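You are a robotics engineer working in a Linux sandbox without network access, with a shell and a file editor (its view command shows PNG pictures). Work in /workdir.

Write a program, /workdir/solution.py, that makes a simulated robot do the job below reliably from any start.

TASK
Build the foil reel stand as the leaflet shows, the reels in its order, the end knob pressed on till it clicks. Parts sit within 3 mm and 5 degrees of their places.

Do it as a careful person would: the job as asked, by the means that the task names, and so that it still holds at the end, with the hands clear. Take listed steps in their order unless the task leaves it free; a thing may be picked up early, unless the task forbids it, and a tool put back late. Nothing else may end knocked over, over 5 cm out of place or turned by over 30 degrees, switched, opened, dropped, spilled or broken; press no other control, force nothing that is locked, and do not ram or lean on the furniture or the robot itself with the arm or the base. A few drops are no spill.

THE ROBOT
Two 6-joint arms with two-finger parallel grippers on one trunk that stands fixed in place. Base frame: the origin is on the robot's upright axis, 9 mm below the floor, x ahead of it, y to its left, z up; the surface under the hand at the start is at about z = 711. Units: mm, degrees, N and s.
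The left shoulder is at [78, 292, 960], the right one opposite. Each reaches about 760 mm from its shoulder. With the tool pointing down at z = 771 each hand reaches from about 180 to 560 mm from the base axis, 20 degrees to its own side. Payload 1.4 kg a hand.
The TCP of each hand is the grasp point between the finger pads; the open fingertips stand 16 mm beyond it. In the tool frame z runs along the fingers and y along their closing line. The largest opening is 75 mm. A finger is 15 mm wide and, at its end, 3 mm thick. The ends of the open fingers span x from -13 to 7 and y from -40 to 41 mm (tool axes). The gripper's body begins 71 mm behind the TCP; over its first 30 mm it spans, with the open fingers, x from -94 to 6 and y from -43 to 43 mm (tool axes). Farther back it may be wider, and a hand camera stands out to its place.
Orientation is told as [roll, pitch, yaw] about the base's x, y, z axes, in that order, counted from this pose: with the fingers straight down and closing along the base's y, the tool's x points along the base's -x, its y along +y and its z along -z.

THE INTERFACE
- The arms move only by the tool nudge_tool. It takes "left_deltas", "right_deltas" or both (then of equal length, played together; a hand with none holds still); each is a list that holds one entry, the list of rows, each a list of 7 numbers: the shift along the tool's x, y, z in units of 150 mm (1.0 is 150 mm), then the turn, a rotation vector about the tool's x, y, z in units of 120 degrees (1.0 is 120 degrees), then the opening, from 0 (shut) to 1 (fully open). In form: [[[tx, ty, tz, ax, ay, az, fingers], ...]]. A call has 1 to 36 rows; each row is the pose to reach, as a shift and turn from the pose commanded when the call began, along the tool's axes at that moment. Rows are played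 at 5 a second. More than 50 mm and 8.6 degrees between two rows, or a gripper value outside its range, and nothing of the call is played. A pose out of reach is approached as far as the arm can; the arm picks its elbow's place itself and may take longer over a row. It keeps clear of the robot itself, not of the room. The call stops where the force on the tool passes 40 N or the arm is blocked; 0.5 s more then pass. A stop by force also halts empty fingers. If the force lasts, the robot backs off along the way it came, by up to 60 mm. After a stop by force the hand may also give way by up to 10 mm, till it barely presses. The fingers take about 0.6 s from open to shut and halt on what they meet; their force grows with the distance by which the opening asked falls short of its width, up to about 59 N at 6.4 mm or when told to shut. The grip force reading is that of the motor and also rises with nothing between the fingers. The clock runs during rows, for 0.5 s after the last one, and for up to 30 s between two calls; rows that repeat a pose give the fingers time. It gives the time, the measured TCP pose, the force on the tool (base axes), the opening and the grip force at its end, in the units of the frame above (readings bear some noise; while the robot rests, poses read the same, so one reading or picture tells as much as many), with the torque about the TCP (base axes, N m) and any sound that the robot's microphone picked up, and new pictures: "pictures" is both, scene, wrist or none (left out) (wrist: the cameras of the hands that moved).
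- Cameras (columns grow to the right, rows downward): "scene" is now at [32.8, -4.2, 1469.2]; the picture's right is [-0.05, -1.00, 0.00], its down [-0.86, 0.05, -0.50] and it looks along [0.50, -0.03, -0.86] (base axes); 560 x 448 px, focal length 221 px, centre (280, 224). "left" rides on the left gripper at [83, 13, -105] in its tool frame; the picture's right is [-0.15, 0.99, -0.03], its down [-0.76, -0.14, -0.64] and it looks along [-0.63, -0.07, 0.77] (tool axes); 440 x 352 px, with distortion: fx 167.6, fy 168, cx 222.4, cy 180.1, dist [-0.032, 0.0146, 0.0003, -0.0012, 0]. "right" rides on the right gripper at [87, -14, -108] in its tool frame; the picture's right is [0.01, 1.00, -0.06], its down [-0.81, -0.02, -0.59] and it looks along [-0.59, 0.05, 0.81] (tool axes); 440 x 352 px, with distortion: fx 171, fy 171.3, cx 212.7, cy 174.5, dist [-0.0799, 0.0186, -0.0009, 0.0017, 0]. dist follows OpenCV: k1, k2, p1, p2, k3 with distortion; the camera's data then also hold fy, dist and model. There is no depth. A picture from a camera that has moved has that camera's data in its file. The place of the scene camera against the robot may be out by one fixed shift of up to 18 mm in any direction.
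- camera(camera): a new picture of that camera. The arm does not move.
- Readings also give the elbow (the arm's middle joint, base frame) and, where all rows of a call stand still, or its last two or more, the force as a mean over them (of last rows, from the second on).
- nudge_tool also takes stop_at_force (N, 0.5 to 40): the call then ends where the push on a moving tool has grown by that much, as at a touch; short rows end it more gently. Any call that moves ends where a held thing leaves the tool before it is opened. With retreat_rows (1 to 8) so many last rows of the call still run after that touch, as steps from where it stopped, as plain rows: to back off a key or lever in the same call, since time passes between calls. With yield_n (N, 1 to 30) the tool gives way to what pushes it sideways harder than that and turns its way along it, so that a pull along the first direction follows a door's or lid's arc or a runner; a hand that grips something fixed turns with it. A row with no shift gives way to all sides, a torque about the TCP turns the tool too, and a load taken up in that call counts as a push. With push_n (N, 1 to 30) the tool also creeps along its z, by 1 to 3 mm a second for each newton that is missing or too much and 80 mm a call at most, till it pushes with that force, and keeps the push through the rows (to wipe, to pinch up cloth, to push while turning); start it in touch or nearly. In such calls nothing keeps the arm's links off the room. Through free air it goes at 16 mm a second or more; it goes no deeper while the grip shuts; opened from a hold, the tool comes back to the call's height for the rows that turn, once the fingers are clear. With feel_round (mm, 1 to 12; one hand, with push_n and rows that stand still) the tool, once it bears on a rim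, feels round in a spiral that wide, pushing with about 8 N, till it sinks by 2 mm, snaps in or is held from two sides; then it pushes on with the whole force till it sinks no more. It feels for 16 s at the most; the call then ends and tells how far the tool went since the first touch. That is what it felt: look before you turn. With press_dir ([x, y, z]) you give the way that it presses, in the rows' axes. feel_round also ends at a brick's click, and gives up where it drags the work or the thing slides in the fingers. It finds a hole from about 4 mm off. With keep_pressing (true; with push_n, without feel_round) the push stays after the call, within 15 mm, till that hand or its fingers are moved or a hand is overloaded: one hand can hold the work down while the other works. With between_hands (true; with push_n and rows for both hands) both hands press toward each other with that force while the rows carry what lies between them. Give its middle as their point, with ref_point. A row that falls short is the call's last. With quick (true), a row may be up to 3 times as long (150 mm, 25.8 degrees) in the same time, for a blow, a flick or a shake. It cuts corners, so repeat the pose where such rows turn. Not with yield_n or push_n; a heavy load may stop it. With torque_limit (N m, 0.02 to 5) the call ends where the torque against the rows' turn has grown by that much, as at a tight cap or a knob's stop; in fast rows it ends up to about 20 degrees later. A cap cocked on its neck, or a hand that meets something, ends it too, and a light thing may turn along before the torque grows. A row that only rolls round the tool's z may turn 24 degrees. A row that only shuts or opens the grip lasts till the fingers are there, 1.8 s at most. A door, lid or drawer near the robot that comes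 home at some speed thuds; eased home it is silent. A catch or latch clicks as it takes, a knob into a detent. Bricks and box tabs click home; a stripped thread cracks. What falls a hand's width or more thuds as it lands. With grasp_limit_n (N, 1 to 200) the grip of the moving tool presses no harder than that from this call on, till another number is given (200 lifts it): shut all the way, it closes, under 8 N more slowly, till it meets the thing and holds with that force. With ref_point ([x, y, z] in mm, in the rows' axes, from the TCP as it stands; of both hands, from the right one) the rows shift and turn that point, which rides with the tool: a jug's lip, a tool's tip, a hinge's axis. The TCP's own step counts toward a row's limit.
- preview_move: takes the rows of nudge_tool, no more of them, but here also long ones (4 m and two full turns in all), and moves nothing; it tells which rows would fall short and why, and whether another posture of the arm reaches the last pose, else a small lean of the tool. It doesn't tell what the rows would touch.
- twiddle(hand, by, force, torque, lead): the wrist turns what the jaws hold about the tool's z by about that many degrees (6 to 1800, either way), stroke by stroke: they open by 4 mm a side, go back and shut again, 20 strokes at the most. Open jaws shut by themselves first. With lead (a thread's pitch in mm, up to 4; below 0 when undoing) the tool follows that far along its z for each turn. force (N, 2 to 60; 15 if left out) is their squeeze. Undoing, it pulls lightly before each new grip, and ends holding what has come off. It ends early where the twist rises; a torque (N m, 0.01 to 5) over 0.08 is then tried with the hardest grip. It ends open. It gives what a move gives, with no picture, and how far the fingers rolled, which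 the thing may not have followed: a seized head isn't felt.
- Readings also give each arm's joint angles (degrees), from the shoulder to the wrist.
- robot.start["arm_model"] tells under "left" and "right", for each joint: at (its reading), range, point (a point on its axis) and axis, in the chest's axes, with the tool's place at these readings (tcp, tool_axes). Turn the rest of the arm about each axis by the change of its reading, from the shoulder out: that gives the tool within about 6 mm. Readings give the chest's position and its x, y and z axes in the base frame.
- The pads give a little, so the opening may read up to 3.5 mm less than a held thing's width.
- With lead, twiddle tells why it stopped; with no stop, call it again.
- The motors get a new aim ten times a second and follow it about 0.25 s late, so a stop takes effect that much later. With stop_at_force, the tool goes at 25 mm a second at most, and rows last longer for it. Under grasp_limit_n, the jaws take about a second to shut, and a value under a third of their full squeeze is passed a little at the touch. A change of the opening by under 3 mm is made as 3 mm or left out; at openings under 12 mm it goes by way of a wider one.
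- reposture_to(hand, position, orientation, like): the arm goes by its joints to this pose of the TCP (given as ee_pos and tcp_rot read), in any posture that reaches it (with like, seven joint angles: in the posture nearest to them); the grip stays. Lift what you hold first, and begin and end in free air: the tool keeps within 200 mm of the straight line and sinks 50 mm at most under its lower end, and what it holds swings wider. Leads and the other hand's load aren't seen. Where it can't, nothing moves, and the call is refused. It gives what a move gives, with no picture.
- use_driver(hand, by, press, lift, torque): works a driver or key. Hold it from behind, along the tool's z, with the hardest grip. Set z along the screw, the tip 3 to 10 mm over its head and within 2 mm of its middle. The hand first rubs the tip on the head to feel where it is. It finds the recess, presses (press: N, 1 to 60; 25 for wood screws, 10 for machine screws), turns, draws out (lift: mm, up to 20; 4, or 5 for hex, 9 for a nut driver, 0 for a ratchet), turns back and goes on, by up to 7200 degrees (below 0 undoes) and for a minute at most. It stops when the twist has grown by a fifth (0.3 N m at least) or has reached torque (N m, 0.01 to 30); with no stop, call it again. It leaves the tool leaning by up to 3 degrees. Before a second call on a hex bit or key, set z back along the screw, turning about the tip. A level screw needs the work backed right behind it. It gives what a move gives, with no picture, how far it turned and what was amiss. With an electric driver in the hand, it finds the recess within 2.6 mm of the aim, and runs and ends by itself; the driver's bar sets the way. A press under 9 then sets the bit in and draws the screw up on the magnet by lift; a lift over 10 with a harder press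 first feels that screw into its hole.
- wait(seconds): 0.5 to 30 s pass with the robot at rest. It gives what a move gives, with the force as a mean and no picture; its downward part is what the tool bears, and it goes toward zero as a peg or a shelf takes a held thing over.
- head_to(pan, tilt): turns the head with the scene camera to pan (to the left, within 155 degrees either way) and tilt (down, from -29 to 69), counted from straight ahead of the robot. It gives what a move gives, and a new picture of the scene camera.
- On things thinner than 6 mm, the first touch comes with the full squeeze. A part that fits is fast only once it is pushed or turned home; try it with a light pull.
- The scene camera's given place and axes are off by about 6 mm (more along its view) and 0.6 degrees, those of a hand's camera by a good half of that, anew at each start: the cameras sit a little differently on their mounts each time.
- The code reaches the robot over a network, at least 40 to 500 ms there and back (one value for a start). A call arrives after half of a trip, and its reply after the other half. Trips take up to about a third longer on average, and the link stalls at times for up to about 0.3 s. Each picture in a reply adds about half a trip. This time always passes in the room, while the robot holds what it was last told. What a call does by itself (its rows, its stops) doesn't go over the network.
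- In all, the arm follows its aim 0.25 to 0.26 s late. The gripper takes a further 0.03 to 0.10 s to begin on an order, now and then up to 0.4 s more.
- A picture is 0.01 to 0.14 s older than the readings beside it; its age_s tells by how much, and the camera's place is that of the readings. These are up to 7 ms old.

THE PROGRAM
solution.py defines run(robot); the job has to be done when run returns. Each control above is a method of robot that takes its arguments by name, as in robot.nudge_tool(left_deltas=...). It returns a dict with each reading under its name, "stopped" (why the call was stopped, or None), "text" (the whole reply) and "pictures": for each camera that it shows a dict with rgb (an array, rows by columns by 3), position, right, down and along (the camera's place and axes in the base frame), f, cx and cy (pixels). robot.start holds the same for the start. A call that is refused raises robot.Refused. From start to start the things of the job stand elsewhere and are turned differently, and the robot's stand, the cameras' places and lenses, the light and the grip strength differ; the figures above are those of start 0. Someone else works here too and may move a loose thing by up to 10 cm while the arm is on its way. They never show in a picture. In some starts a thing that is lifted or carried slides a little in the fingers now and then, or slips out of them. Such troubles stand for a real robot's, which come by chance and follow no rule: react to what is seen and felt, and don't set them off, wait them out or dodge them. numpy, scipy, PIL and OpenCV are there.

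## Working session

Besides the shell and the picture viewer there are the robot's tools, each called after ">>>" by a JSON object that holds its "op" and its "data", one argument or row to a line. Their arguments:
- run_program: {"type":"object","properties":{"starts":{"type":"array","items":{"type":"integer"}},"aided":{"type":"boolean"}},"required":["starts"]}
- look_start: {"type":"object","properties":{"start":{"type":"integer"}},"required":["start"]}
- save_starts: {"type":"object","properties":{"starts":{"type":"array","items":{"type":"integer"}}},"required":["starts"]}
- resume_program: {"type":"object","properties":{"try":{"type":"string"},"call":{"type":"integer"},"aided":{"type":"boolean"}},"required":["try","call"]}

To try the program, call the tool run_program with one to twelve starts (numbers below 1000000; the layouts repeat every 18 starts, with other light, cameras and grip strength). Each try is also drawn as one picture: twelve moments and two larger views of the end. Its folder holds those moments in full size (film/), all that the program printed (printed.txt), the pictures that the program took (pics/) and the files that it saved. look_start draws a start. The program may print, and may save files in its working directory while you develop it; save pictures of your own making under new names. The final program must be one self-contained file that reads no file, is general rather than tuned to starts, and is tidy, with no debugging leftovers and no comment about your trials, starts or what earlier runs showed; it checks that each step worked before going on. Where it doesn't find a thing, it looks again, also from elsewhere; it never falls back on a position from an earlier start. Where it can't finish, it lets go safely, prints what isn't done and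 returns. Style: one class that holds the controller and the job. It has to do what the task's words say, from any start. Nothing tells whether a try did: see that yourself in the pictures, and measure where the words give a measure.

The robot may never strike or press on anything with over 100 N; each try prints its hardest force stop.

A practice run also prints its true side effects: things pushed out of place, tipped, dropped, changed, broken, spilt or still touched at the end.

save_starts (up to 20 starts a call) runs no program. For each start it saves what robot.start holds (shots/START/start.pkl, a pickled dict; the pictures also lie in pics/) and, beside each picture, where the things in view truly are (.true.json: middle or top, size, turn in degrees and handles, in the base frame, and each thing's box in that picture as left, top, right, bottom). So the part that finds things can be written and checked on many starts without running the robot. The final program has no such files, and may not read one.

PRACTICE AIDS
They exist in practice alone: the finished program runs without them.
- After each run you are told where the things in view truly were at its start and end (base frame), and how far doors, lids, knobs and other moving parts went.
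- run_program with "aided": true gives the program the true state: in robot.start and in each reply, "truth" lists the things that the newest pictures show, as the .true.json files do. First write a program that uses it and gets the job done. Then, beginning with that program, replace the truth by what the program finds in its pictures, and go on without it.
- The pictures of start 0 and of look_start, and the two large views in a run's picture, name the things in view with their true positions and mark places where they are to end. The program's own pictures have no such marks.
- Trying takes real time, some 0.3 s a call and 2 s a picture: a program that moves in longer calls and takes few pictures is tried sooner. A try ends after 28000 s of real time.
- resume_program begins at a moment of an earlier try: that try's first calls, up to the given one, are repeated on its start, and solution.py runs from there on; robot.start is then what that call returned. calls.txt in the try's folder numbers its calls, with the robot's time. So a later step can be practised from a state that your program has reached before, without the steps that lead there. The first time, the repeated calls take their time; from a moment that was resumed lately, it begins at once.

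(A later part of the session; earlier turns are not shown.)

```bash
cd /workdir && cat src/find.py; cat tmp/dev.py go.sh lg build.py ed.py vw.py
```

```text
# Finding things: the colours of all views are laid on level planes and matched with a thing's footprint.
# A footprint lists patches: materials, height, middle, half size and weight.
LOG_OPPONENT = np.array([[0.333, 0.333, 0.333], [0.707, -0.707, 0], [0.408, 0.408, -0.816]], np.float32)
CELL = 3.0
GRID = np.stack(np.meshgrid(np.arange(100, 1060, CELL), np.arange(-760, 680, CELL), indexing='ij'), -1)
RACK_SLOTS = (-93, -31, 31, 93)


def stands_out(materials, height, half, middle=(0, 0), weight=1.0):
    return [(materials, height, middle, half, weight), (materials, height, middle, np.add(half, 20), -0.8 * weight)]


def printed(material, places, weight):
    return [(material, z, (x, y), (8, 4), weight) for x, y, z in carry(SHEET, np.c_[places, np.zeros(len(places))])]


FOOTPRINTS = {
    'base': stands_out('brown', 15, (98, 50)) + [('green', 17, (0, -51), (95, 4), 0.5)],
    'bar': stands_out('yellow', 12, (87, 11)),
    'knob': stands_out('blue', 17, (10, 10)),
    'cheek rack': stands_out('black', 8, (56, 32), weight=0.4) + [
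        patch for x in (-34, 34) for z in (40, 85) for patch in stands_out('wood', z, (6, 24), (x, 0), 0.2)],
    'reel rack': stands_out('black', 5, (128, 24), weight=0.8) + [('red copper dark', 35, (x, 0), (12, 22), 0.2) for x in RACK_SLOTS],
    'spindle rack': stands_out('black', 3, (100, 15), (-90, 0), 2.0) + [('black', 22, (12, 0), (10, 10), 0.3), ('steel', 22, (-88, 0), (80, 4), 0.15)],
    'leaflet': printed('blue', [(-169, 62), (-118, 128)], 0.2) + printed('ink', [(-154, 195), (30, 50), (154, 83), (154, 50)], 0.1) + printed(
        'paper', [(-160, 160), (154, 160), (50, 115), (154, 115), (50, 20), (154, 20)], 0.05)}


def likeness(view, material):
    """How well each pixel's colour suits a material, from 0 to 1."""
    if material not in view.likeness:
        wanted = LOG_OPPONENT @ np.log(np.array(COLOURS[material]) + 15.0)
        hue, tint = unit(wanted[1:]), norm(wanted[1:])
        scales = np.array([0.25 + 0.3 * tint, 0.05 + 0.22 * tint, 0.03 + 0.1 * tint])
        axes = np.array([[1, 0, 0], [0, hue[0], hue[1]], [0, -hue[1], hue[0]]]) / scales[:, None]
        apart = (((np.log(view.even + 15) @ LOG_OPPONENT.T - wanted) @ axes.T) ** 2).sum(2)
        view.likeness[material] = (1 / (1 + (apart / 7) ** 3)).astype(np.float32)
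    return view.likeness[material]


def unhidden(view, items):
    """The pixels in which none of these things shows."""
    pixels = pixel_grid(view, 4)
    owner = cast(items, view.pose[:3, 3], unit(rays(view, pixels)) @ view.pose[:3, :3].T)[2].reshape(pixels.shape[:2])
    return cv2.resize((owner < 0).astype(np.float32), None, fx=4, fy=4)


def search(views, footprint, known, allowed, count=1):
    """The best places on the table for a footprint, with their scores, leaving out what known things hide."""
    masks = [unhidden(view, known + view.hands) for view in views]
    levels = {}
    for materials, height in {patch[:2] for patch in footprint}:
        total, weights = 0, 0.5
        for view, mask in zip(views, masks):
            pixels = project(view, np.dstack([GRID, np.full(GRID.shape[:2], height)]))
            weight = sample(mask, pixels) * in_picture(view, pixels) * (1 if view.state else 3)
            total = total + weight * sample(np.max([likeness(view, name) for name in materials.split()], 0), pixels)
            weights = weights + weight
        levels[materials, height] = np.square(total / weights).astype(np.float32)
    reach = CELL * (1 + max(norm(np.abs(middle) + half) for _, _, middle, half, _ in footprint) // CELL)
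    around = np.stack(np.meshgrid(*[np.arange(-reach, reach + 1, CELL)] * 2, indexing='ij'), -1)
    yaws, scores = np.arange(0, 360, 5 if reach > 60 else 90), []
    for yaw in yaws:
        local, kernels = around @ turn(Z * yaw)[:2, :2], dict.fromkeys(levels, 0)
        for materials, height, middle, half, weight in footprint:
            inside = np.clip((half - np.abs(local - middle)) / CELL + 0.5, 0, 1).prod(2)
            kernels[materials, height] += weight * inside / inside.sum()
        scores.append(allowed * sum(cv2.filter2D(levels[key], -1, kernel, borderType=cv2.BORDER_CONSTANT) for key, kernel in kernels.items()))
    scores, found = np.array(scores), []
    for _ in range(count):
        k, i, j = np.unravel_index(scores.argmax(), scores.shape)
        found.append((scores[k, i, j], pose(np.r_[GRID[i, j], 0], turn(Z * yaws[k]))))
        scores[np.cos(np.radians(yaws - yaws[k])) > 0.8, max(i - 8, 0):i + 9, max(j - 8, 0):j + 9] = 0
    return found


def table_depth(marks):
    """How far each cell of the grid lies inside the part of the table whose spots were seen."""
    inner = marks[[len(near) > 3 for near in cKDTree(marks).query_ball_point(marks, 36)]]
    sides = ConvexHull(inner).equations
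    return -(GRID @ sides[:, :2].T + sides[:, 2]).max(2)


def colour_score(views, material, points):
    """How well the colour at each of these points suits a material, over all views."""
    pixels = [project(view, points) for view in views]
    seen = np.array([in_picture(view, at) for view, at in zip(views, pixels)])
    return (seen * [sample(likeness(view, material), at) for view, at in zip(views, pixels)]).sum(0) / (seen.sum(0) + 0.1)


def socket_score(views, frame):
    """How much darker than its rim the middle of a knob's face is, beyond what shade explains."""
    points, score = carry(frame, np.vstack([X * KNOB_HALF, circle(X * KNOB_HALF, X, 9.5, 8)])), 0.0
    for view in views:
        pixels, facing = project(view, points), unit(view.pose[:3, 3] - points[0]) @ frame[:3, 0]
        if facing > 0.25 and in_picture(view, pixels).all() and sample(likeness(view, 'blue'), pixels[1:]).mean() > 0.4:
            light = sample(view.even, pixels).mean(1) + 5
            score += facing * (0.85 - light[0] / np.median(light[1:]))
    return score


def group_of(kind, frame, scale, views):
    """The things, by name, that a footprint at this place stands for."""
    members = {kind: (kind, 0, 0)}
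    if kind == 'bar':
        members = {'bar': ('bar', 0, BAR_C * scale)}
    if kind == 'knob':
        members = {'knob': ('knob', 0, 17.3 * scale), 'knob rack': ('knob rack', 0, 0)}
    if kind == 'cheek rack':
        members.update({f'cheek {k + 1}': ('cheek', x * scale, 4 + TENON * scale) for k, x in enumerate((-35, 35))})
    if kind == 'spindle rack':
        members['spindle'] = ('spindle', 0, 21.2 * scale)
    if kind == 'reel rack':
        points = carry(frame, list(product(RACK_SLOTS, (-15, 0, 15), (35, 45, 55))))
        scores = np.array([colour_score(views, name, points).reshape(4, -1).mean(1) for name in REELS])
        slots = max(permutations(range(4)), key=lambda order: scores[range(4), order].sum())
        members.update({name: (name, RACK_SLOTS[slot], 34.6 * scale) for name, slot in zip(REELS, slots)})
    return {name: thing(sort, frame @ pose((x, 0, z)), scale) for name, (sort, x, z) in members.items()}


def find_group(views, kind, known, allowed, scale):
    """The things of this kind that the views bear out best, or an empty dict."""
    best, found = 0.0, {}
    places = search(views, FOOTPRINTS[kind], known, allowed, 3 if kind.endswith('rack') else 1)
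    for (score, frame), yaw in product(places, range(0, 180, 30) if kind == 'knob' else [0]):
        group = group_of(kind, frame @ turned(Z, yaw), scale, views)
        items = list(group.values())
        fit_things(views, items, known, spread_of(7, 7, 0, 0, 0, 12 if kind == 'knob' else 3), 3 if kind in ('base', 'leaflet') else 1e-3)
        parts = [item for item in items if not item.kind.endswith('rack')]
        fits = [fit_things(views, [item], known + [other for other in items if other is not item],
                           spread_of(1.5, 1.5, 0.5 * (len(items) > 1), 0, 0, 1.5)) for item in parts]
        borne = score * sum(fit.share ** 2 * fit.count for fit in fits)
        if score > 0.15 and min(fit.share for fit in fits) > 0.5 and borne > best:
            best, found = borne, group
    if 'knob' in found:
        found['knob'].pose = max(found['knob'].pose @ turned(Z, [0, 180]), key=lambda frame: socket_score(views, frame))
    return found


def read_order(views, leaflet, others):
    """The reels' order in the leaflet's third and seventh picture, and how clearly it beats the next."""
    inks = np.array([(0.55, 0.19, 0.22), (0.71, 0.35, 0.22), (0.36, 0.24, 0.19), (0.8, 0.77, 0.77)])
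    misfit = np.zeros((4, 4))
    for height in (215.0, 79.0):
        places = [(31.5 + 12.2 * k, height - 2.8 * k, 0.5) for k in range(4)] + [(80, height + 28, 0.5)]
        points = carry(placed(leaflet) @ SHEET, places)
        for view in views:
            eye, pixels = view.pose[:3, 3], project(view, points)
            pitch = norm(pixels[1] - pixels[0])
            free = cv2.erode(unhidden(view, others + view.hands), np.ones((9, 9)))
            if in_picture(view, pixels, 2).all() and (sample(free, pixels) > 0.9).all() and (eye - points[0]) @ leaflet.pose[:3, 1] < 0:
                colours = sample(blur(view.rgb, max(0.3, pitch / 8)), pixels)
                misfit += min(pitch / 8, 1) ** 2 * np.minimum(norm(((colours[:4] / (colours[4] + 1))[:, None] - inks) @ OPPONENT.T, axis=2), 0.3)
    ranked = sorted((misfit[range(4), order].sum(), order) for order in permutations(range(4)))
    return [REELS[k] for k in ranked[0][1]], (ranked[1][0] - ranked[0][0]) / (ranked[0][0] + 0.3)
import pickle, os, traceback, functools, time as _time
np.set_printoptions(precision=1,suppress=True,linewidth=200)
LOG=open('log.txt','w'); DEPTH=[0]
def log(*a): print(' '*DEPTH[0],*a,file=LOG,flush=True)
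class Count:
    def __init__(s,r,n): s.r=r; s.n=n; s.start=r.start; s.Refused=r.Refused
    def __getattr__(s,k):
        def f(**o):
            s.n+=1; r=getattr(s.r,k)(**o)
            odd=[l for l in r['text'].split('\n') if l and not l.startswith(('time','taken','left_','right_','left joints','right joints','chest','head','pics','pict'))]
            if odd or r.get('stopped'): log('!!',s.n,k,r.get('stopped'),odd)
            return r
        return f
def overlay(v,items,sc=2):
    im=cv2.resize(np.clip(v.rgb,0,255).astype(np.uint8),None,fx=sc,fy=sc,interpolation=cv2.INTER_CUBIC); eye=v.pose[:3,3]
    for it in items:
        P,_=edge_points(it,eye,max(1,2*norm(it.pose[:3,3]-eye)/v.focal[0])); d,_,_=cast(items+v.hands,eye,unit(P-eye))
        p=project(v,P[d>norm(P-eye,axis=1)-2]); p=p[in_picture(v,p)]
        for x,y in ((p+.5)*sc).astype(int): im[y,x]=(0,255,255)
    return im[::-1,::-1,::-1] if v.state else im[...,::-1]
_ro=read_order
def read_order(*a):
    r=_ro(*a); log('order',r); return r
class Dev(Builder):
    def checkpoint(s,name,**more):
        d={k:v for k,v in vars(s).items() if k not in('robot','reply')}; d['calls']=s.robot.n; d.update(more)
        pickle.dump(d,open(f'ck_{s.robot.n}.pkl','wb')); log('== CK',s.robot.n,name,'t',s.reply['time'] if hasattr(s,'reply') else '')
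    def look(s,arm):
        v=super().look(arm); v.n=s.robot.n
        if not v.match or norm(v.surprise[:3])>2.5: log(v.n,'look',arm.hand,len(v.spots),v.match and v.surprise)
        return v
    def refit(s,items,views,*d,**k):
        f=super().refit(items,views,*d,**k)
        log(s.robot.n,'fit',items[0].kind,f and '%.2f/%d %s'%(f.share,f.count,change_to(pose(),pose()) + np.kron(np.eye(2),(k.get('axes') if k.get('axes') is not None else items[0].pose)[:3,:3].T)@f.change))
        for v in views:
            if hasattr(v,'n'): pickle.dump((SimpleNamespace(**{k:(x.astype(np.uint8) if k=='rgb' else x) for k,x in vars(v).items() if k not in('even','opponent','likeness')}),s.things),open(f'v{v.n}.pkl','wb'))
        return f
    def settle(s,arm,goal,*a,**k):
        n=s.robot.n; e0=change_to(tool_of(arm),goal); r=super().settle(arm,goal,*a,**k); log(s.robot.n,'settle',e0,s.robot.n-n,'->%.1f'%r); return r
    def slide(s,arm,tools,*a,**k):
        r=super().slide(arm,tools,*a,**k); e=change_to(tools[-1],tool_of(arm))
        if norm(e)>3: log(s.robot.n,'slide',np.kron(np.eye(2),s.stand[0].pose[:3,:3].T)@e)
        return r
    def fingers(s,arm,o,*a,**k):
        t=tool_of(arm); r=super().fingers(arm,o,*a,**k); log(s.robot.n,'fingers',arm.hand,o,arm.gap,s.reply[arm.hand+'_gripper_force'],change_to(t,tool_of(arm))[:3]); return r
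    def offset(s,item,f):
        r=super().offset(item,f); log(s.robot.n,'offset',item.kind,r); return r
    def do_step(s,k):
        s.checkpoint(s.steps[k][0],k=k); return super().do_step(k)
def run(robot):
    cfg={'ck':None,'last':99,'code':None}; exec(open('/workdir/tmp/cfg.py').read(),cfg)
    try:
        if cfg['ck']:
            b=Dev.__new__(Dev); vars(b).update(pickle.load(open(cfg['ck'],'rb'))); b.robot=Count(robot,b.calls); b.reply=robot.start; first=b.k
        else:
            b=Dev(Count(robot,0)); b.prepare(); first=0; log([n for n,_ in b.steps[3:7]],round(b.scale,3))
        if cfg['code']: exec(cfg['code'],globals(),locals())
        for k in range(first,min(len(b.steps),cfg['last']+1)): b.do_step(k)
        b.checkpoint('end',k=cfg['last']+1)
        if cfg['last']==99: b.finish()
    except Exception:
        log(traceback.format_exc()[-900:]); print('failed')
#!/bin/bash
# go.sh LAST [run call]
cd /workdir; echo "last=$1" > tmp/cfg.py; [ -n "$2" ] && echo "ck='/workdir/runs/$2/ck_$3.pkl'" >> tmp/cfg.py; python3 build.py tmp/dev.py; python3 -m pyflakes solution.py 2>/dev/null | head
#!/bin/bash
cd /workdir; d=$(ls -d runs/*${1:+_start$1} | sort | tail -1); echo $d; tail -n ${2:-200} $d/log.txt | sed 's/  */ /g; s/-0\. /0 /g; s/\. / /g; s/\[ /[/'
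import sys,os
s=''.join(open(f'/workdir/src/{f}.py').read() for f in 'kin cam dots parts fit find leaf plan job'.split() if os.path.exists(f'/workdir/src/{f}.py'))
for f in sys.argv[1:]: s+='\n\n'+(open(f).read() if f.endswith('.py') else f)
open('/workdir/solution.py','w').write(s); compile(s,'solution.py','exec'); print(s.count('\n'),'lines')
def sub(p,*pairs):
    p=p if '/' in p else f'/workdir/src/{p}.py'
    s=open(p).read()
    for a,b in pairs:
        assert a in s,(p,a); s=s.replace(a,b)
    open(p,'w').write(s)
def swap(p,start,end,new):
    p=p if '/' in p else f'/workdir/src/{p}.py'
    s=open(p).read(); i=s.index(start); j=s.index(end,i+1) if end else len(s)
    open(p,'w').write(s[:i]+new+s[j:])
from lib import *
# vw.py RUN scale crop n[:name] ...
d=sorted(glob.glob('runs/*'+sys.argv[1].strip('-')+'*'))[-1]; sc=float(sys.argv[2]); crop=int(sys.argv[3]); ims=[]
for a in sys.argv[4:]:
    n,_,name=a.partition(':'); raw=n.endswith('r'); v,T=pickle.load(open(f'{d}/v{n.strip("r")}.pkl','rb'))
    I=[t for k,t in T.items() if name and k.startswith(name.replace('_',' '))][:1]; I+=[t for t in T.values() if not any(t is i for i in I)]
    im=cv2.resize(v.rgb,None,fx=sc,fy=sc,interpolation=cv2.INTER_CUBIC) if raw else draw(v,I,sc,rot=False)
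    if crop:
        c=((project(v,I[0].pose[:3,3]) if name else v.centre)*sc).astype(int); c=np.clip(c,crop//2,np.array(im.shape[1::-1])-crop//2); im=im[c[1]-crop//2:c[1]+crop//2,c[0]-crop//2:c[0]+crop//2]
    im=np.ascontiguousarray(im); cv2.putText(im,n,(3,14),0,.5,(255,0,0),1); ims.append(im)
save('a',tile(ims,min(len(ims),max(1,1500//ims[0].shape[1]))))
```

```bash
cd /workdir && sed -n 262,286p src/job.py; cat src/dots.py; cat lib.py; cat tmp/dry.py; ls runs/019_start17 | head -80
```

```text
        views = []
        for stops in zip(SURVEY, SURVEY[::-1]):
            self.glide({hand: [posture(hand, stop)] for hand, stop in zip(SIDE, stops)})
            views += [view for view in map(self.hand_view, self.arms.values()) if view.match]
        self.marks, found = survey_fit(scene, views, self.marks, TABLE)
        for hand, arm in self.arms.items():
            arm.errors, arm.doubt = found[hand]
        for view in views:
            view.state.errors = self.arms[view.state.hand].errors
            view.hands = [hand_of(view.state)]
        for view in [scene] + views:
            balance(view)
        self.scene, self.depth = scene, table_depth(self.marks)
        self.things['trunk'] = thing('trunk', pose(found['left'][0][12:15]))
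        return [scene] + views

    def find_all(self, views):
        for kind in ('leaflet', 'base', 'cheek rack', 'bar', 'reel rack', 'knob', 'spindle rack'):
            found = find_group(views, kind, self.others(), (self.depth > -25) | (kind == 'leaflet'), self.scale)
            if not found:
                raise Trouble(f'the {kind} was not found')
            self.things.update(found)
            self.scale = found['base'].scale if kind == 'base' else self.scale

    def refit(self, items, views, *deviations, axes=None):

# The spots of the table cloth serve as landmarks. The table's top is the plane z = 0.
def find_spots(view, reach):
    """Rays to the cloth's spots in a picture, out to this distance from the camera's foot."""
    step = 1.5
    foot = view.pose[:2, 3]
    low, high = np.maximum(foot - reach, (50, -750)), np.minimum(foot + reach, (900, 650))
    rgb, seen, _ = from_above(view, low, high, step)
    grey = np.log(blur(rgb.mean(2), 1.0) + 8)
    dark = blur(grey, 7 / step) - blur(grey, 3.6 / step)
    whole = cv2.erode(seen.astype(np.uint8), np.ones((19, 19)), borderValue=0) > 0
    i, j = np.nonzero((dark == cv2.dilate(dark, np.ones((9, 9)))) & (dark > 0.025) & whole)
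    if len(i) == 0:
        return np.zeros((0, 3))
    slope = np.stack([dark[i + 1, j] - dark[i - 1, j], dark[i, j + 1] - dark[i, j - 1]], 1) / 2
    mixed = (dark[i + 1, j + 1] + dark[i - 1, j - 1] - dark[i + 1, j - 1] - dark[i - 1, j + 1]) / 4
    bend = np.stack([dark[i + 1, j] + dark[i - 1, j] - 2 * dark[i, j] - 1e-7, mixed,
                     mixed, dark[i, j + 1] + dark[i, j - 1] - 2 * dark[i, j] - 1e-7], 1).reshape(-1, 2, 2)
    peaks = np.c_[i, j] - np.clip(np.linalg.solve(bend, slope[..., None])[..., 0], -1, 1)
    angles = np.arange(16) * np.pi / 8
    around = peaks[:, None, ::-1] + 12.5 / step * np.c_[np.cos(angles), np.sin(angles)]
    ring = sample(grey, around) - sample(grey, peaks[:, ::-1])[:, None]
    contrast = np.median(ring, 1)
    colour = sample(blur(rgb, 1.5), around)
    tint = (np.ptp(colour, axis=2) / (colour.mean(2) + 10)).max(1)
    good = (contrast > 0.12) & (contrast < 0.9) & (ring.min(1) > 0.45 * contrast) & (ring.max(1) < 1.6 * contrast) & (tint < 0.3)
    local = carry(inverse(view.pose), np.c_[low + peaks[good] * step, np.zeros(good.sum())])
    distance = norm(local, axis=1)
    coarse = local[:, 2] * distance / view.pose[2, 3] / view.focal[0]
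    return (local / local[:, 2:])[coarse < 6.0]


def spot_errors(view, camera, spots, marks):
    """Weighted misfit of marks against spots, with its slopes by the camera's pose and by the marks."""
    arm = np.c_[marks, np.zeros(len(marks))] - camera[:3, 3]
    local = arm @ camera[:3, :3]
    depth = np.maximum(local[:, 2:], 10.0)
    by_point = (np.eye(3) - (local / depth)[:, :, None] * Z)[:, :2] @ camera[:3, :3].T / depth[..., None]
    by_mark = by_point[..., :2]
    spread = (0.08 / view.focal[0]) ** 2 * np.eye(2) + 0.15 ** 2 * by_mark @ by_mark.transpose(0, 2, 1)
    weight = inverse(np.linalg.cholesky(spread))
    error = weight @ (local / depth - spots)[:, :2, None]
    return error[..., 0], weight @ np.concatenate([-by_point, np.radians(by_point @ skew(arm))], 2), weight @ by_mark


def fit_camera(view, camera, spots, marks, guess, tolerance, rounds=2):
    """The camera pose that lays these spots on their marks, tied loosely to a guess."""
    tie = 1 / np.array([15, 15, 15, 5, 5, 5.0]) ** 2
    for _ in range(rounds):
        error, slope, _ = spot_errors(view, camera, spots, marks)
        trust = 1 / (1 + (error ** 2).sum(1) / tolerance ** 2) / max(1, tolerance / 2) ** 2
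        firmness = np.einsum('n,nij,nik->jk', trust, slope, slope) + np.diag(tie)
        pull = np.einsum('n,nij,ni->j', trust, slope, error) - tie * change_to(camera, guess)
        camera = moved(camera, -np.linalg.solve(firmness, pull))
    return camera, firmness


def match_spots(view, marks, search):
    """The best match of a view's spots with the marks that lies within search mm, or None."""
    if len(view.spots) < 8:
        return None
    tree, guess = cKDTree(marks), view.pose
    hits = on_level(guess, view.spots)[:, :2]
    company = (norm(hits[:, None] - hits, axis=2) < 60) @ (tree.query(hits)[0] < 16).astype(float)
    merit = company - norm(hits - guess[:2, 3], axis=1) / 25
    best = None
    for _ in range(4):
        seed = np.argmax(merit)
        apart = norm(hits - hits[seed], axis=1)
        merit[apart < 45] -= 100
        for mark in tree.query_ball_point(hits[seed], search):
            camera = moved(guess, np.r_[marks[mark] - hits[seed], np.zeros(4)])
            for radius, gate, tolerance in ((35, 9, 16), (60, 8, 12), (95, 7, 8), (150, 6, 5), (240, 5, 3), (900, 4, 2), (900, 3, 2)):
                gap, nearest = tree.query(on_level(camera, view.spots)[:, :2])
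                use = (gap < gate) & (apart < radius)
                camera, firmness = fit_camera(view, camera, view.spots[use], marks[nearest[use]], guess, tolerance)
            misfit = norm(spot_errors(view, camera, view.spots, marks[nearest])[0], axis=1)
            good = misfit < 4
            score = np.exp(-misfit ** 2 / 12).sum() - 0.2 * ((gap < 12) & ~good).sum()
            if best is None or score > best.score:
                best = SimpleNamespace(score=score, pose=camera, firmness=firmness, share=good.sum() / max(1, (gap < 12).sum()),
                                       spots=np.nonzero(misfit < 6)[0], marks=nearest[misfit < 6])
        if best is not None and best.share > 0.75 and best.score > 14:
            break
    return best


# How an arm truly stands differs from its readings. The errors, six numbers each: joint offsets,
# sag for each N m, the arm's mount, the camera's mount, and what is left near the present posture.
ERROR_MEAN = np.r_[np.zeros(6), 0.04, 0.04, 0.04, 0.5, 0.65, 0.5, 0, 0, 0, 0, -0.6, 0, np.zeros(12)]
ERROR_SPREAD = np.r_[1.5, 0.5, 0.7, 2.2, 2.2, 2.5, 0.01, 0.02, 0.05, 0.12, 0.2, 0.01,
                     1.5, 1.5, 1.5, 0.25, 0.6, 0.25, 2.2, 2.2, 2.2, 0.22, 0.22, 0.22, 0.06, 0.05, 0.05, 0.1, 0.1, 0.1]
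VIEW_SPREAD = np.array([0.25, 0.25, 0.25, 0.05, 0.05, 0.05])


def joint_load(hand, q):
    """The torque (N m) that an arm's own weight puts on each joint."""
    points, axes, tool = chain(hand, q)
    masses = ((1, points[..., 1:3, :].mean(-2), 1.5), (2, points[..., 2:4, :].mean(-2), 1.0), (3, points[..., 4, :], 0.45),
              (5, points[..., 5, :] + tool[..., :3, 2] * 60, 0.9))
    return -sum(0.00981 * mass * np.cross(axes, at[..., None, :] - points)[..., 2] * (np.arange(6) <= last) for last, at, mass in masses)


def bend(arm, q, errors):
    """How far the true joint angles lie from the readings q."""
    return errors[:6] + errors[6:12] * joint_load(arm.hand, q) + errors[24:]


def mount(hand, errors):
    """Takes poses from the frame of an arm's readings to that of the table."""
    shoulder = pose((60, 300 * SIDE[hand], SHOULDER_Z))
    return moved(shoulder, errors[12:18]) @ inverse(shoulder)


def true_poses(arm, errors):
    """Tool and camera poses over the table for an arm's readings, and the camera's slope by the errors."""
    q, foot = arm.q + bend(arm, arm.q, errors), mount(arm.hand, errors)
    tool = foot @ forward(arm.hand, q)
    camera = tool @ moved(arm.eye, errors[18:24])
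    by_joint = lever(camera[:3, 3] - tool[:3, 3]) @ jacobian(arm.hand, q)
    slope = np.hstack([by_joint, by_joint * joint_load(arm.hand, arm.q),
                       lever(camera[:3, 3] - carry(foot, chain(arm.hand, q)[0][0])), np.kron(np.eye(2), tool[:3, :3]), by_joint])
    return tool, camera, slope


def survey_fit(scene, views, marks, table):
    """Fits the marks, the cameras' poses and both arms' errors to a scene view and some hand views."""
    views = [scene] + views
    first = {'left': 0, 'right': 30}
    errors = np.tile(ERROR_MEAN, 2)
    errors[[14, 44]] = -table
    expected, spread = errors.copy(), np.diag(np.tile(ERROR_SPREAD, 2) ** 2)
    spread[np.ix_([14, 44], [14, 44])] += 20.0 ** 2
    given = moved(scene.given, np.r_[0, 0, -table, 0, 0, 0])
    count = 60 + 6 * len(views)
    for _ in range(6):
        firmness, pull = np.eye(count + marks.size) * 1e-6, np.zeros(count + marks.size)
        firmness[:60, :60] = inverse(spread)
        pull[:60] = firmness[:60, :60] @ (errors - expected)
        for k, view in enumerate(views):
            own = 60 + 6 * k + np.arange(6)
            error, by_pose, by_mark = spot_errors(view, view.pose, view.spots[view.match.spots], marks[view.match.marks])
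            trust, slope = 1 / (1 + (error ** 2).sum(1) / 4), np.concatenate([by_pose, by_mark], 2)
            index = np.c_[np.tile(own, (len(error), 1)), count + 2 * view.match.marks[:, None] + [0, 1]]
            np.add.at(firmness, (index[:, :, None], index[:, None]), np.einsum('n,nij,nik->njk', trust, slope, slope))
            np.add.at(pull, index, np.einsum('n,nij,ni->nj', trust, slope, error))
            if view is scene:
                index, slope, error = own, np.eye(6), change_to(given, view.pose)
                weight = np.diag(1 / np.array([12, 12, 20, 0.5, 0.5, 0.5]) ** 2)
            else:
                arm = first[view.state.hand] + np.arange(30)
                _, camera, by_error = true_poses(view.state, errors[arm])
                index, slope, error = np.r_[own, arm[:24]], np.c_[np.eye(6), -by_error[:, :24]], change_to(camera, view.pose)
                local = by_error[:, 24:] * ERROR_SPREAD[24:]
                weight = inverse(local @ local.T + np.diag(VIEW_SPREAD ** 2))
            firmness[np.ix_(index, index)] += slope.T @ weight @ slope
            pull[index] += slope.T @ weight @ error
        step = -np.linalg.solve(firmness, pull)
        errors, marks = errors + step[:60], marks + step[count:].reshape(-1, 2)
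        for k, view in enumerate(views):
            view.pose = moved(view.pose, step[60 + 6 * k:66 + 6 * k])
    doubt = inverse(firmness[:count, :count])
    return marks, {hand: (errors[k:k + 30], doubt[k:k + 30, k:k + 30]) for hand, k in first.items()}


def read_joints(hand, reply):
    """The best estimate of the joint angles from a reply's angles and tool pose."""
    q = np.delete(np.array(reply[hand + '_joint angles'], float), 2)
    weight = 1 / np.array([0.1, 0.1, 0.1, 0.06, 0.06, 0.06])
    slope = jacobian(hand, q) * weight[:, None]
    error = weight * change_to(forward(hand, q), read_pose(hand, reply))
    return q + np.linalg.solve(slope.T @ slope + np.eye(6) / 0.05 ** 2, slope.T @ error)


def read_pose(hand, reply):
    return pose(reply[hand + '_ee_pos'], tool_axes(*reply[hand + '_tcp_rot']))

import pickle,json,glob,os,sys,time
for f in os.environ.get('PARTS','kin cam dots parts fit find leaf plan job').split():
    p=f'/workdir/src/{f}.py'
    if os.path.exists(p): exec(compile(open(p).read(),p,'exec'))
np.set_printoptions(precision=2,suppress=True,linewidth=170)
def save(n,im): cv2.imwrite('/workdir/tmp/'+n+'.png',np.clip(im,0,255).astype(np.uint8)[...,::-1] if im.ndim==3 else np.clip(im,0,255).astype(np.uint8))
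def ortho(v,F,a,b,ra,rb,off=(0,0,0),sc=4,grid=10):
    A,B=np.meshgrid(np.arange(ra[0],ra[1],1/sc),np.arange(rb[0],rb[1],1/sc))
    P=carry(F,A[...,None]*a+B[...,None]*b+np.array(off)); im=np.ascontiguousarray(np.clip(sample(v.rgb.astype(np.float32),project(v,P))*1.4,0,255).astype(np.uint8))
    for x in range(int(np.ceil(ra[0]/grid))*grid,ra[1],grid):
        for y in range(int(np.ceil(rb[0]/grid))*grid,rb[1],grid): cv2.circle(im,(int((x-ra[0])*sc),int((y-rb[0])*sc)),2 if x%50==0 and y%50==0 else 1,(255,0,0) if x==0 or y==0 else (0,255,255),-1)
    return im
def tile(ims,cols):
    H=max(i.shape[0] for i in ims);W=max(i.shape[1] for i in ims)
    ims=[cv2.copyMakeBorder(i,0,H-i.shape[0],0,W-i.shape[1],0) for i in ims]
    while len(ims)%cols: ims.append(np.zeros_like(ims[0]))
    return np.vstack([np.hstack(ims[i:i+cols]) for i in range(0,len(ims),cols)])
def draw(v,items,sc=3,crop=None,rot=True,allv=False):
    im=cv2.resize(np.clip(v.rgb,0,255).astype(np.uint8),None,fx=sc,fy=sc,interpolation=cv2.INTER_CUBIC); eye=v.pose[:3,3]; PP=[]
    for it in items:
        if not any(b.lines or b.rings for b in it.shape): continue
        P,_=edge_points(it,eye,max(1,1.5*np.linalg.norm(it.pose[:3,3]-eye)/v.focal[0])); d,_,_=cast(items+getattr(v,'hands',[]),eye,unit(P-eye))
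        p=project(v,P[allv|(d>np.linalg.norm(P-eye,axis=1)-2)]); p=p[in_picture(v,p)]; PP.append(p)
        for x,y in ((p+.5)*sc).astype(int): im[y,x]=(0,255,255)
    if crop and len(PP[0]):
        c=((PP[0].min(0)+PP[0].max(0))/2*sc).astype(int); c=np.clip(c,crop//2,np.array(im.shape[1::-1])-crop//2); im=im[c[1]-crop//2:c[1]+crop//2,c[0]-crop//2:c[0]+crop//2]
    return np.ascontiguousarray(im[::-1,::-1]) if rot and v.size[0]==440 else im
def survey_of(s):
    B=pickle.load(open(sorted(glob.glob(f'runs/*_start{s}/survey.pkl'))[-1],'rb'))
    for a in B['arms'].values(): a.errors=np.delete(a.errors,range(12,18))
    for v in [B['scene']]+B['views']:
        v.rgb=v.rgb.astype(np.float32); v.hands=[]; balance(v); v.state=getattr(v,'state',None)
        if v.state: v.hands=[SimpleNamespace(kind='hand',pose=v.pose@inverse(moved(v.state.eye,B['arms'][v.state.hand].errors[18:24])),scale=1,shape=hand_shape(75))]
    return SimpleNamespace(**B)
def truth_of(s):
    T={}
    for f in glob.glob(f'/workdir/shots/{s}/pics/*.true.json'):
        d=json.load(open(f))
        for t in (d if isinstance(d,list) else d['things']): T[t['name']]=t
    return T
from lib import *
import traceback
class Fake:
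    def __init__(s): s.cmd={h:forward(h,posture(h,PARK)) for h in SIDE}; s.q={h:posture(h,PARK) for h in SIDE}; s.gap=dict.fromkeys(SIDE,75.); s.n=0; s.t=0
    def reply(s):
        r=dict(text='',stopped=None,time=s.t)
        for h,q in s.q.items():
            T=forward(h,q); r.update({h+'_joint angles':np.insert(q,2,0),h+'_ee_pos':T[:3,3],h+'_tcp_rot':Rotation.from_matrix(T[:3,:3]@DOWN).as_euler('xyz',degrees=True),h+'_finger_gap':s.gap[h],h+'_force':np.zeros(3)})
        return r
    def nudge_tool(s,**o):
        s.n+=1
        for h in SIDE:
            if h+'_deltas' in o:
                R=np.array(o[h+'_deltas'][0]); C=s.cmd[h]@pose(R[:,:3]*150,turn(R[:,3:6]*120)); d=change_to(np.concatenate([s.cmd[h][None],C[:-1]]),C)
                assert len(R)<=36 and norm(d[:,:3],axis=1).max()<50 and norm(d[:,3:],axis=1).max()<8.6 and 0<=R[0,6]<=1
                for a in joints_for(h,C): s.q[h]=np.clip(s.q[h],a-LAG[0]*[.7,1,1,.93,.93,.93],a-LAG[1]*[.7,1,1,.93,.93,.93])
                s.cmd[h]=C[-1]; s.gap[h]=R[-1,6]*75 or s.w[h]
        s.t+=len(R)*.2+.7
        return s.reply()
    def reposture_to(s,hand,**o): s.q[hand]=np.delete(o['like'],2); s.cmd[hand]=forward(hand,s.q[hand]); return s.reply()
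class Dry(Builder):
    def look(s,arm): s.looks+=1; return None
    def refit(s,items,views,*d,**k): return SimpleNamespace(change=np.zeros(6),share=1,count=50,spread=np.zeros((6,6)))
    def choose_hold(s,item,*a):
        r=super().choose_hold(item,*a); s.robot.w[r[0].hand]=r[2]; s.out.append('%s:%s%d'%(item.kind[:3],r[0].hand[0],round(-np.degrees(np.arcsin(r[1][2,0])))*-1)+('e' if item.kind=='base' and r[2]<30 else '')); return r
    def settle(s,*a,**k): return 0
    def observe(s,*a):
        r=super().observe(*a); s.out+=[] if r else ['NOVIEW']; return r
    def glide(s,routes,*a,**k):
        for h,r in routes.items():
            m=np.minimum(np.array(r)-LOW,HIGH-np.array(r)).min()
            if m<2: s.out.append('LIM%.0f'%m)
        return super().glide(routes,*a,**k)
    def travel(s,arm,goal):
        r=s.room(arm,goal[None])[0]
        if r<6: s.out.append('ROOM%.0f'%r)
        return super().travel(arm,goal)
for h in HANDLING.values(): h.weight=0
for n in map(int,sys.argv[2:]):
    B=survey_of(n); b=Dry.__new__(Dry); b.robot=Fake(); b.robot.w={}; b.things=pickle.load(open(f'tmp/T{n}.pkl','rb')); b.things['trunk']=thing('trunk',pose(B.arms['left'].errors[12:15]))
    b.arms=B.arms; b.depth=table_depth(B.marks); b.scale=b.things['base'].scale; b.stand=[b.things['base']]; b.clicks=0; b.looks=0; b.out=[]; t0=time.time()
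    for h,a in b.arms.items(): vars(a).update(q=posture(h,PARK),aim=posture(h,PARK),sure=True,burden=np.zeros(3),burden_at=np.zeros(3),lag=LAG.copy(),kick=np.ones((2,6)))
    b.steps=seats(['red','silver','copper','dark'] if n%2 else ['copper','silver','red','dark'],b.scale)
    try:
        for k in range(int(sys.argv[1])+1): b.do_step(k)
    except Trouble as e: b.out.append('TROUBLE '+str(e))
    site=b.stand[0].pose; print(n,'%d,%d,%d'%(*site[:2,3],turn_of(site)[2]),*b.out,'| %d calls %ds cpu %d'%(b.robot.n,b.robot.t,time.time()-t0))
calls.txt
ck_114.pkl
ck_186.pkl
ck_207.pkl
ck_227.pkl
ck_246.pkl
ck_270.pkl
ck_30.pkl
ck_42.pkl
film
film.png
log.txt
pics
printed.txt
solution.py
v103.pkl
v114.pkl
v116.pkl
v122.pkl
v136.pkl
v151.pkl
v156.pkl
v171.pkl
v175.pkl
v186.pkl
v188.pkl
v194.pkl
v207.pkl
v210.pkl
v219.pkl
v227.pkl
v229.pkl
v236.pkl
v246.pkl
v249.pkl
v256.pkl
v26.pkl
v270.pkl
v273.pkl
v279.pkl
v28.pkl
v281.pkl
v30.pkl
v304.pkl
v32.pkl
v42.pkl
v45.pkl
v54.pkl
v57.pkl
v69.pkl
v73.pkl
v77.pkl
v81.pkl
v94.pkl
```

View /workdir/runs/019_start17/film.png

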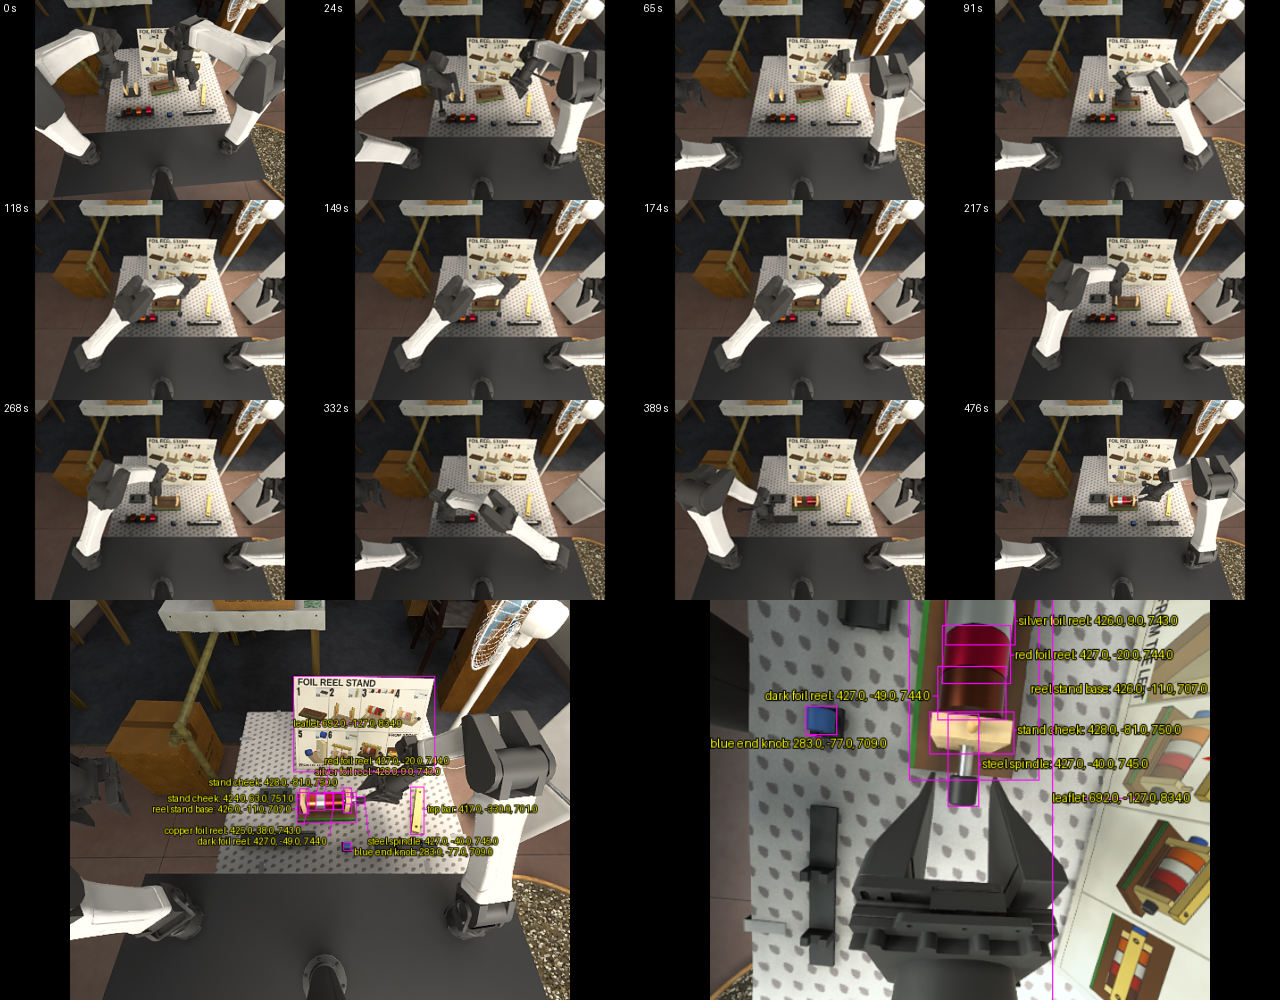

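```bash
cd /workdir && ./lg 17 45; cat runs/019_start17/printed.txt | tail -40
```

```text
runs/019_start17
 292 offset spindle [73.4 1.3 0.8 -0.3 0.6 -1 ]
 293 slide [0.1 2.3 2.4 0 0.5 -0.4]
 293 offset spindle [61.5 2.4 2.6 0 0.5 -0.4]
 293 offset spindle [61.5 2.4 2.6 0 0.5 -0.4]
 294 slide [-1.7 1.8 2.8 0 0.5 -0.2]
 294 offset spindle [47.7 1.8 2.9 0 0.5 -0.2]
 294 offset spindle [47.7 1.8 2.9 0 0.5 -0.2]
 295 offset spindle [35.5 2.2 1.7 0.1 0.9 -0.5]
 295 offset spindle [35.5 2.2 1.7 0.1 0.9 -0.5]
 296 offset spindle [24.9 1.6 1.7 0.2 1 -0.6]
 296 offset spindle [24.9 1.6 1.7 0.2 1 -0.6]
 297 offset spindle [14.1 1.1 1 -0.3 0.9 -0.7]
 297 offset spindle [14.1 1.1 1 -0.3 0.9 -0.7]
 298 slide [0.8 2.6 1.8 0.3 0.7 -0.4]
 298 offset spindle [2.9 2.8 2 0.3 0.7 -0.4]
 298 offset spindle [2.9 2.8 2 0.3 0.7 -0.4]
 299 slide [1.8 2.4 1.2 0.2 0.7 -0.5]
 299 offset spindle [1.7 2.6 1.5 0.2 0.7 -0.5]
 299 offset spindle [1.7 2.6 1.5 0.2 0.7 -0.5]
 300 slide [1.3 2.5 1.2 0.2 0.7 -0.4]
 300 offset spindle [1.2 2.6 1.4 0.2 0.7 -0.4]
 300 offset spindle [1.2 2.6 1.4 0.2 0.7 -0.4]
 301 slide [0.9 3 1.4 0.3 0.7 -0.4]
 301 offset spindle [0.8 3.2 1.6 0.3 0.7 -0.4]
 301 offset spindle [0.8 3.2 1.6 0.3 0.7 -0.4]
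 302 fingers right 39.1 39.0 0.1 [-1.6 2.1 -0.2]
 304 fit base None
 t']+1)): b.do_step(k)
 ~~~~~~~~~^^^
 File "solution.py", line 1649, in do_step
 s.checkpoint(s.steps[k][0],k=k); return super().do_step(k)
 ~~~~~~~~~~~~~~~^^^
 File "solution.py", line 1598, in do_step
 getattr(self, 'set_reel' if item.kind in REELS else 'set_' + item.kind)(item, frames)
 ~~~~~~~~~~~~~~~~~~~~~~~~~~~~~~~~~~~~~~~~~~~~~~~~~~~~~~~~~~~~~~~~~~~~~~~^^^^^^^^^^^^^^
 File "solution.py", line 1499, in set_spindle
 self.add_to_stand(arm, pose(X * left) @ frames[0])
 ~~~~~~~~~~~~~~~~~^^^^^^^^^^^^^^^^^^^^^^^^^^^^^^^^^
 File "solution.py", line 1423, in add_to_stand
 self.refit_stand(views)
 ~~~~~~~~~~~~~~~~^^^^^^^
 File "solution.py", line 1334, in refit_stand
 raise Trouble('the stand is not where it was')
<run_path>.Trouble: the stand is not where it was

failed
```

```bash
cd /workdir && ./lg 17 400 | sed -n '/CK 42/,/CK 186/p' | cut -c1-90 | grep -v 'fit base' ; ./py vw.py 019 5 480 57:cheek_1 73:cheek_1 81:cheek_1 103:cheek_1 136:cheek_2 175:cheek_2
```

```text
 == CK 42 cheek 1 t 93.9
 45 fit cheek 0.98/101 [0.3 0.1 0.4 0 0 -0.1]
 50 settle [1.2 0.5 -0.5 -0.3 -0.1 0 ] 4 ->2.0
 51 fingers left 0 14.5 53.0 [0 0.3 0.1]
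 54 fit cheek 0.99/70 [-2.7 -0.1 1.9 -0.1 -1.2 -0.2]
 56 settle [1.4 0.6 0.7 0.1 -0.1 -0.2] 1 ->0.9
 57 fit cheek 0.98/71 [-0.1 0 0.7 0 -0.3 -0.1]
 66 settle [-1 0.2 -1.4 0.3 0.4 -0.2] 9 ->0.9
 67 offset cheek [0.4 0.5 0.5 0.2 -0.3 -0.2]
 69 fit cheek 0.96/74 [-0.1 0.1 -0.6 0 0.1 -0.2]
 72 settle [0.6 -1.6 1.7 -0.3 -0.1 0.1] 2 ->1.1
 73 fit cheek 0.95/73 [0 0 0.4 -0.1 0 -0.2]
 74 settle [-0.5 0.4 -0.8 0.2 0 -0.2] 1 ->0.9
 75 offset cheek [0.9 0.5 1.1 0 -0.1 0.1]
 77 fit cheek 0.96/70 [0 0 -0.3 0.1 0.2 0 ]
 80 settle [-0.3 -0.8 1.3 0 -0.2 -0.1] 2 ->0.8
 81 fit cheek 0.98/72 [0 0 0.5 -0.1 -0.3 -0.1]
 91 settle [-1.2 0.8 -2 0.3 0.3 -0.1] 10 ->0.9
 92 offset cheek [0.6 0.2 1 0.1 -0.1 -0.2]
 94 fit cheek 0.95/70 [-0.1 -0.1 -0.5 0.3 0.3 0.1]
 102 settle [-1.4 -0.7 1.6 -0.1 -0.1 -0.5] 7 ->0.8
 103 fit cheek 0.98/74 [-0.1 0 0.4 -0.1 -0.2 0 ]
 108 settle [-1 1.8 -2.1 0.3 0.5 -0.3] 5 ->0.8
 109 offset cheek [-0.5 1.2 -6.6 0.3 0.3 0.4]
 111 offset cheek [0.9 0.6 1.4 0.4 0.3 -0.4]
 112 fingers left 29.5 29.5 0.1 [-1.1 1.4 -4 ]
 114 fit cheek 0.99/67 [-0.4 0 0.6 -0.1 0 -0.3]
 == CK 114 cheek 2 t 187.7
 116 fit cheek 1.00/49 [-0.1 0 0.2 0 0 0.3]
 118 settle [0 -2.7 0.5 -0.3 0 -0.1] 1 ->1.0
 119 fingers left 0 14.6 52.9 [-0.1 0 -0.1]
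 122 fit cheek 0.96/46 [-2.3 0.2 -0.5 -0.2 -0.7 0.2]
 123 slide [0.7 -1.8 6.2 -0.7 0.3 -0.1]
 135 settle [1.8 0.7 -6.2 -0.3 -0.7 0.1] 12 ->8.3
 136 fit cheek 0.94/46 [0.2 -0.1 -0.2 0.1 -0.1 0 ]
 148 settle [2.9 2.6 -8.1 -0.1 -0.4 0.3] 12 ->22.6
 149 offset cheek [8.6 7.4 10.9 0.9 -0.6 -0.1]
 150 slide [1.1 -0.7 3.9 0.3 -0.2 0 ]
 151 fit cheek 0.87/57 [0 0 0 0.1 -0.1 -0.2]
 155 settle [1.7 0.3 -0.2 -0.3 -0.3 0.2] 3 ->0.8
 156 fit cheek 0.84/56 [0.1 0.1 0 -0.1 -0.1 -0.1]
 168 settle [-1.7 1.2 -1.8 0 0.3 -0.2] 12 ->5.6
 169 offset cheek [1.4 2.1 1.3 0.3 -0.1 0.3]
 171 fit cheek 0.84/55 [-0.2 0 0 0.1 -0.1 -0.1]
 174 settle [0.5 -1 1 -0.4 -0.3 0.1] 2 ->0.8
 175 fit cheek 0.82/55 [0.1 0 -0.1 0 0 -0.1]
 180 settle [-0.8 0.8 -1.5 -0.1 0 -0.1] 5 ->0.6
 181 offset cheek [-0.1 -0.5 -4.8 -0.5 0.4 -0.1]
 183 offset cheek [-0.3 0.3 1.7 -0.2 0.2 0 ]
 184 fingers left 29.6 29.6 0.0 [-0.1 0.3 -0.4]
 186 fit cheek 1.00/51 [-0.3 -0.2 0.1 -0.2 0.2 0.3]
 == CK 186 copper t 277.9
```

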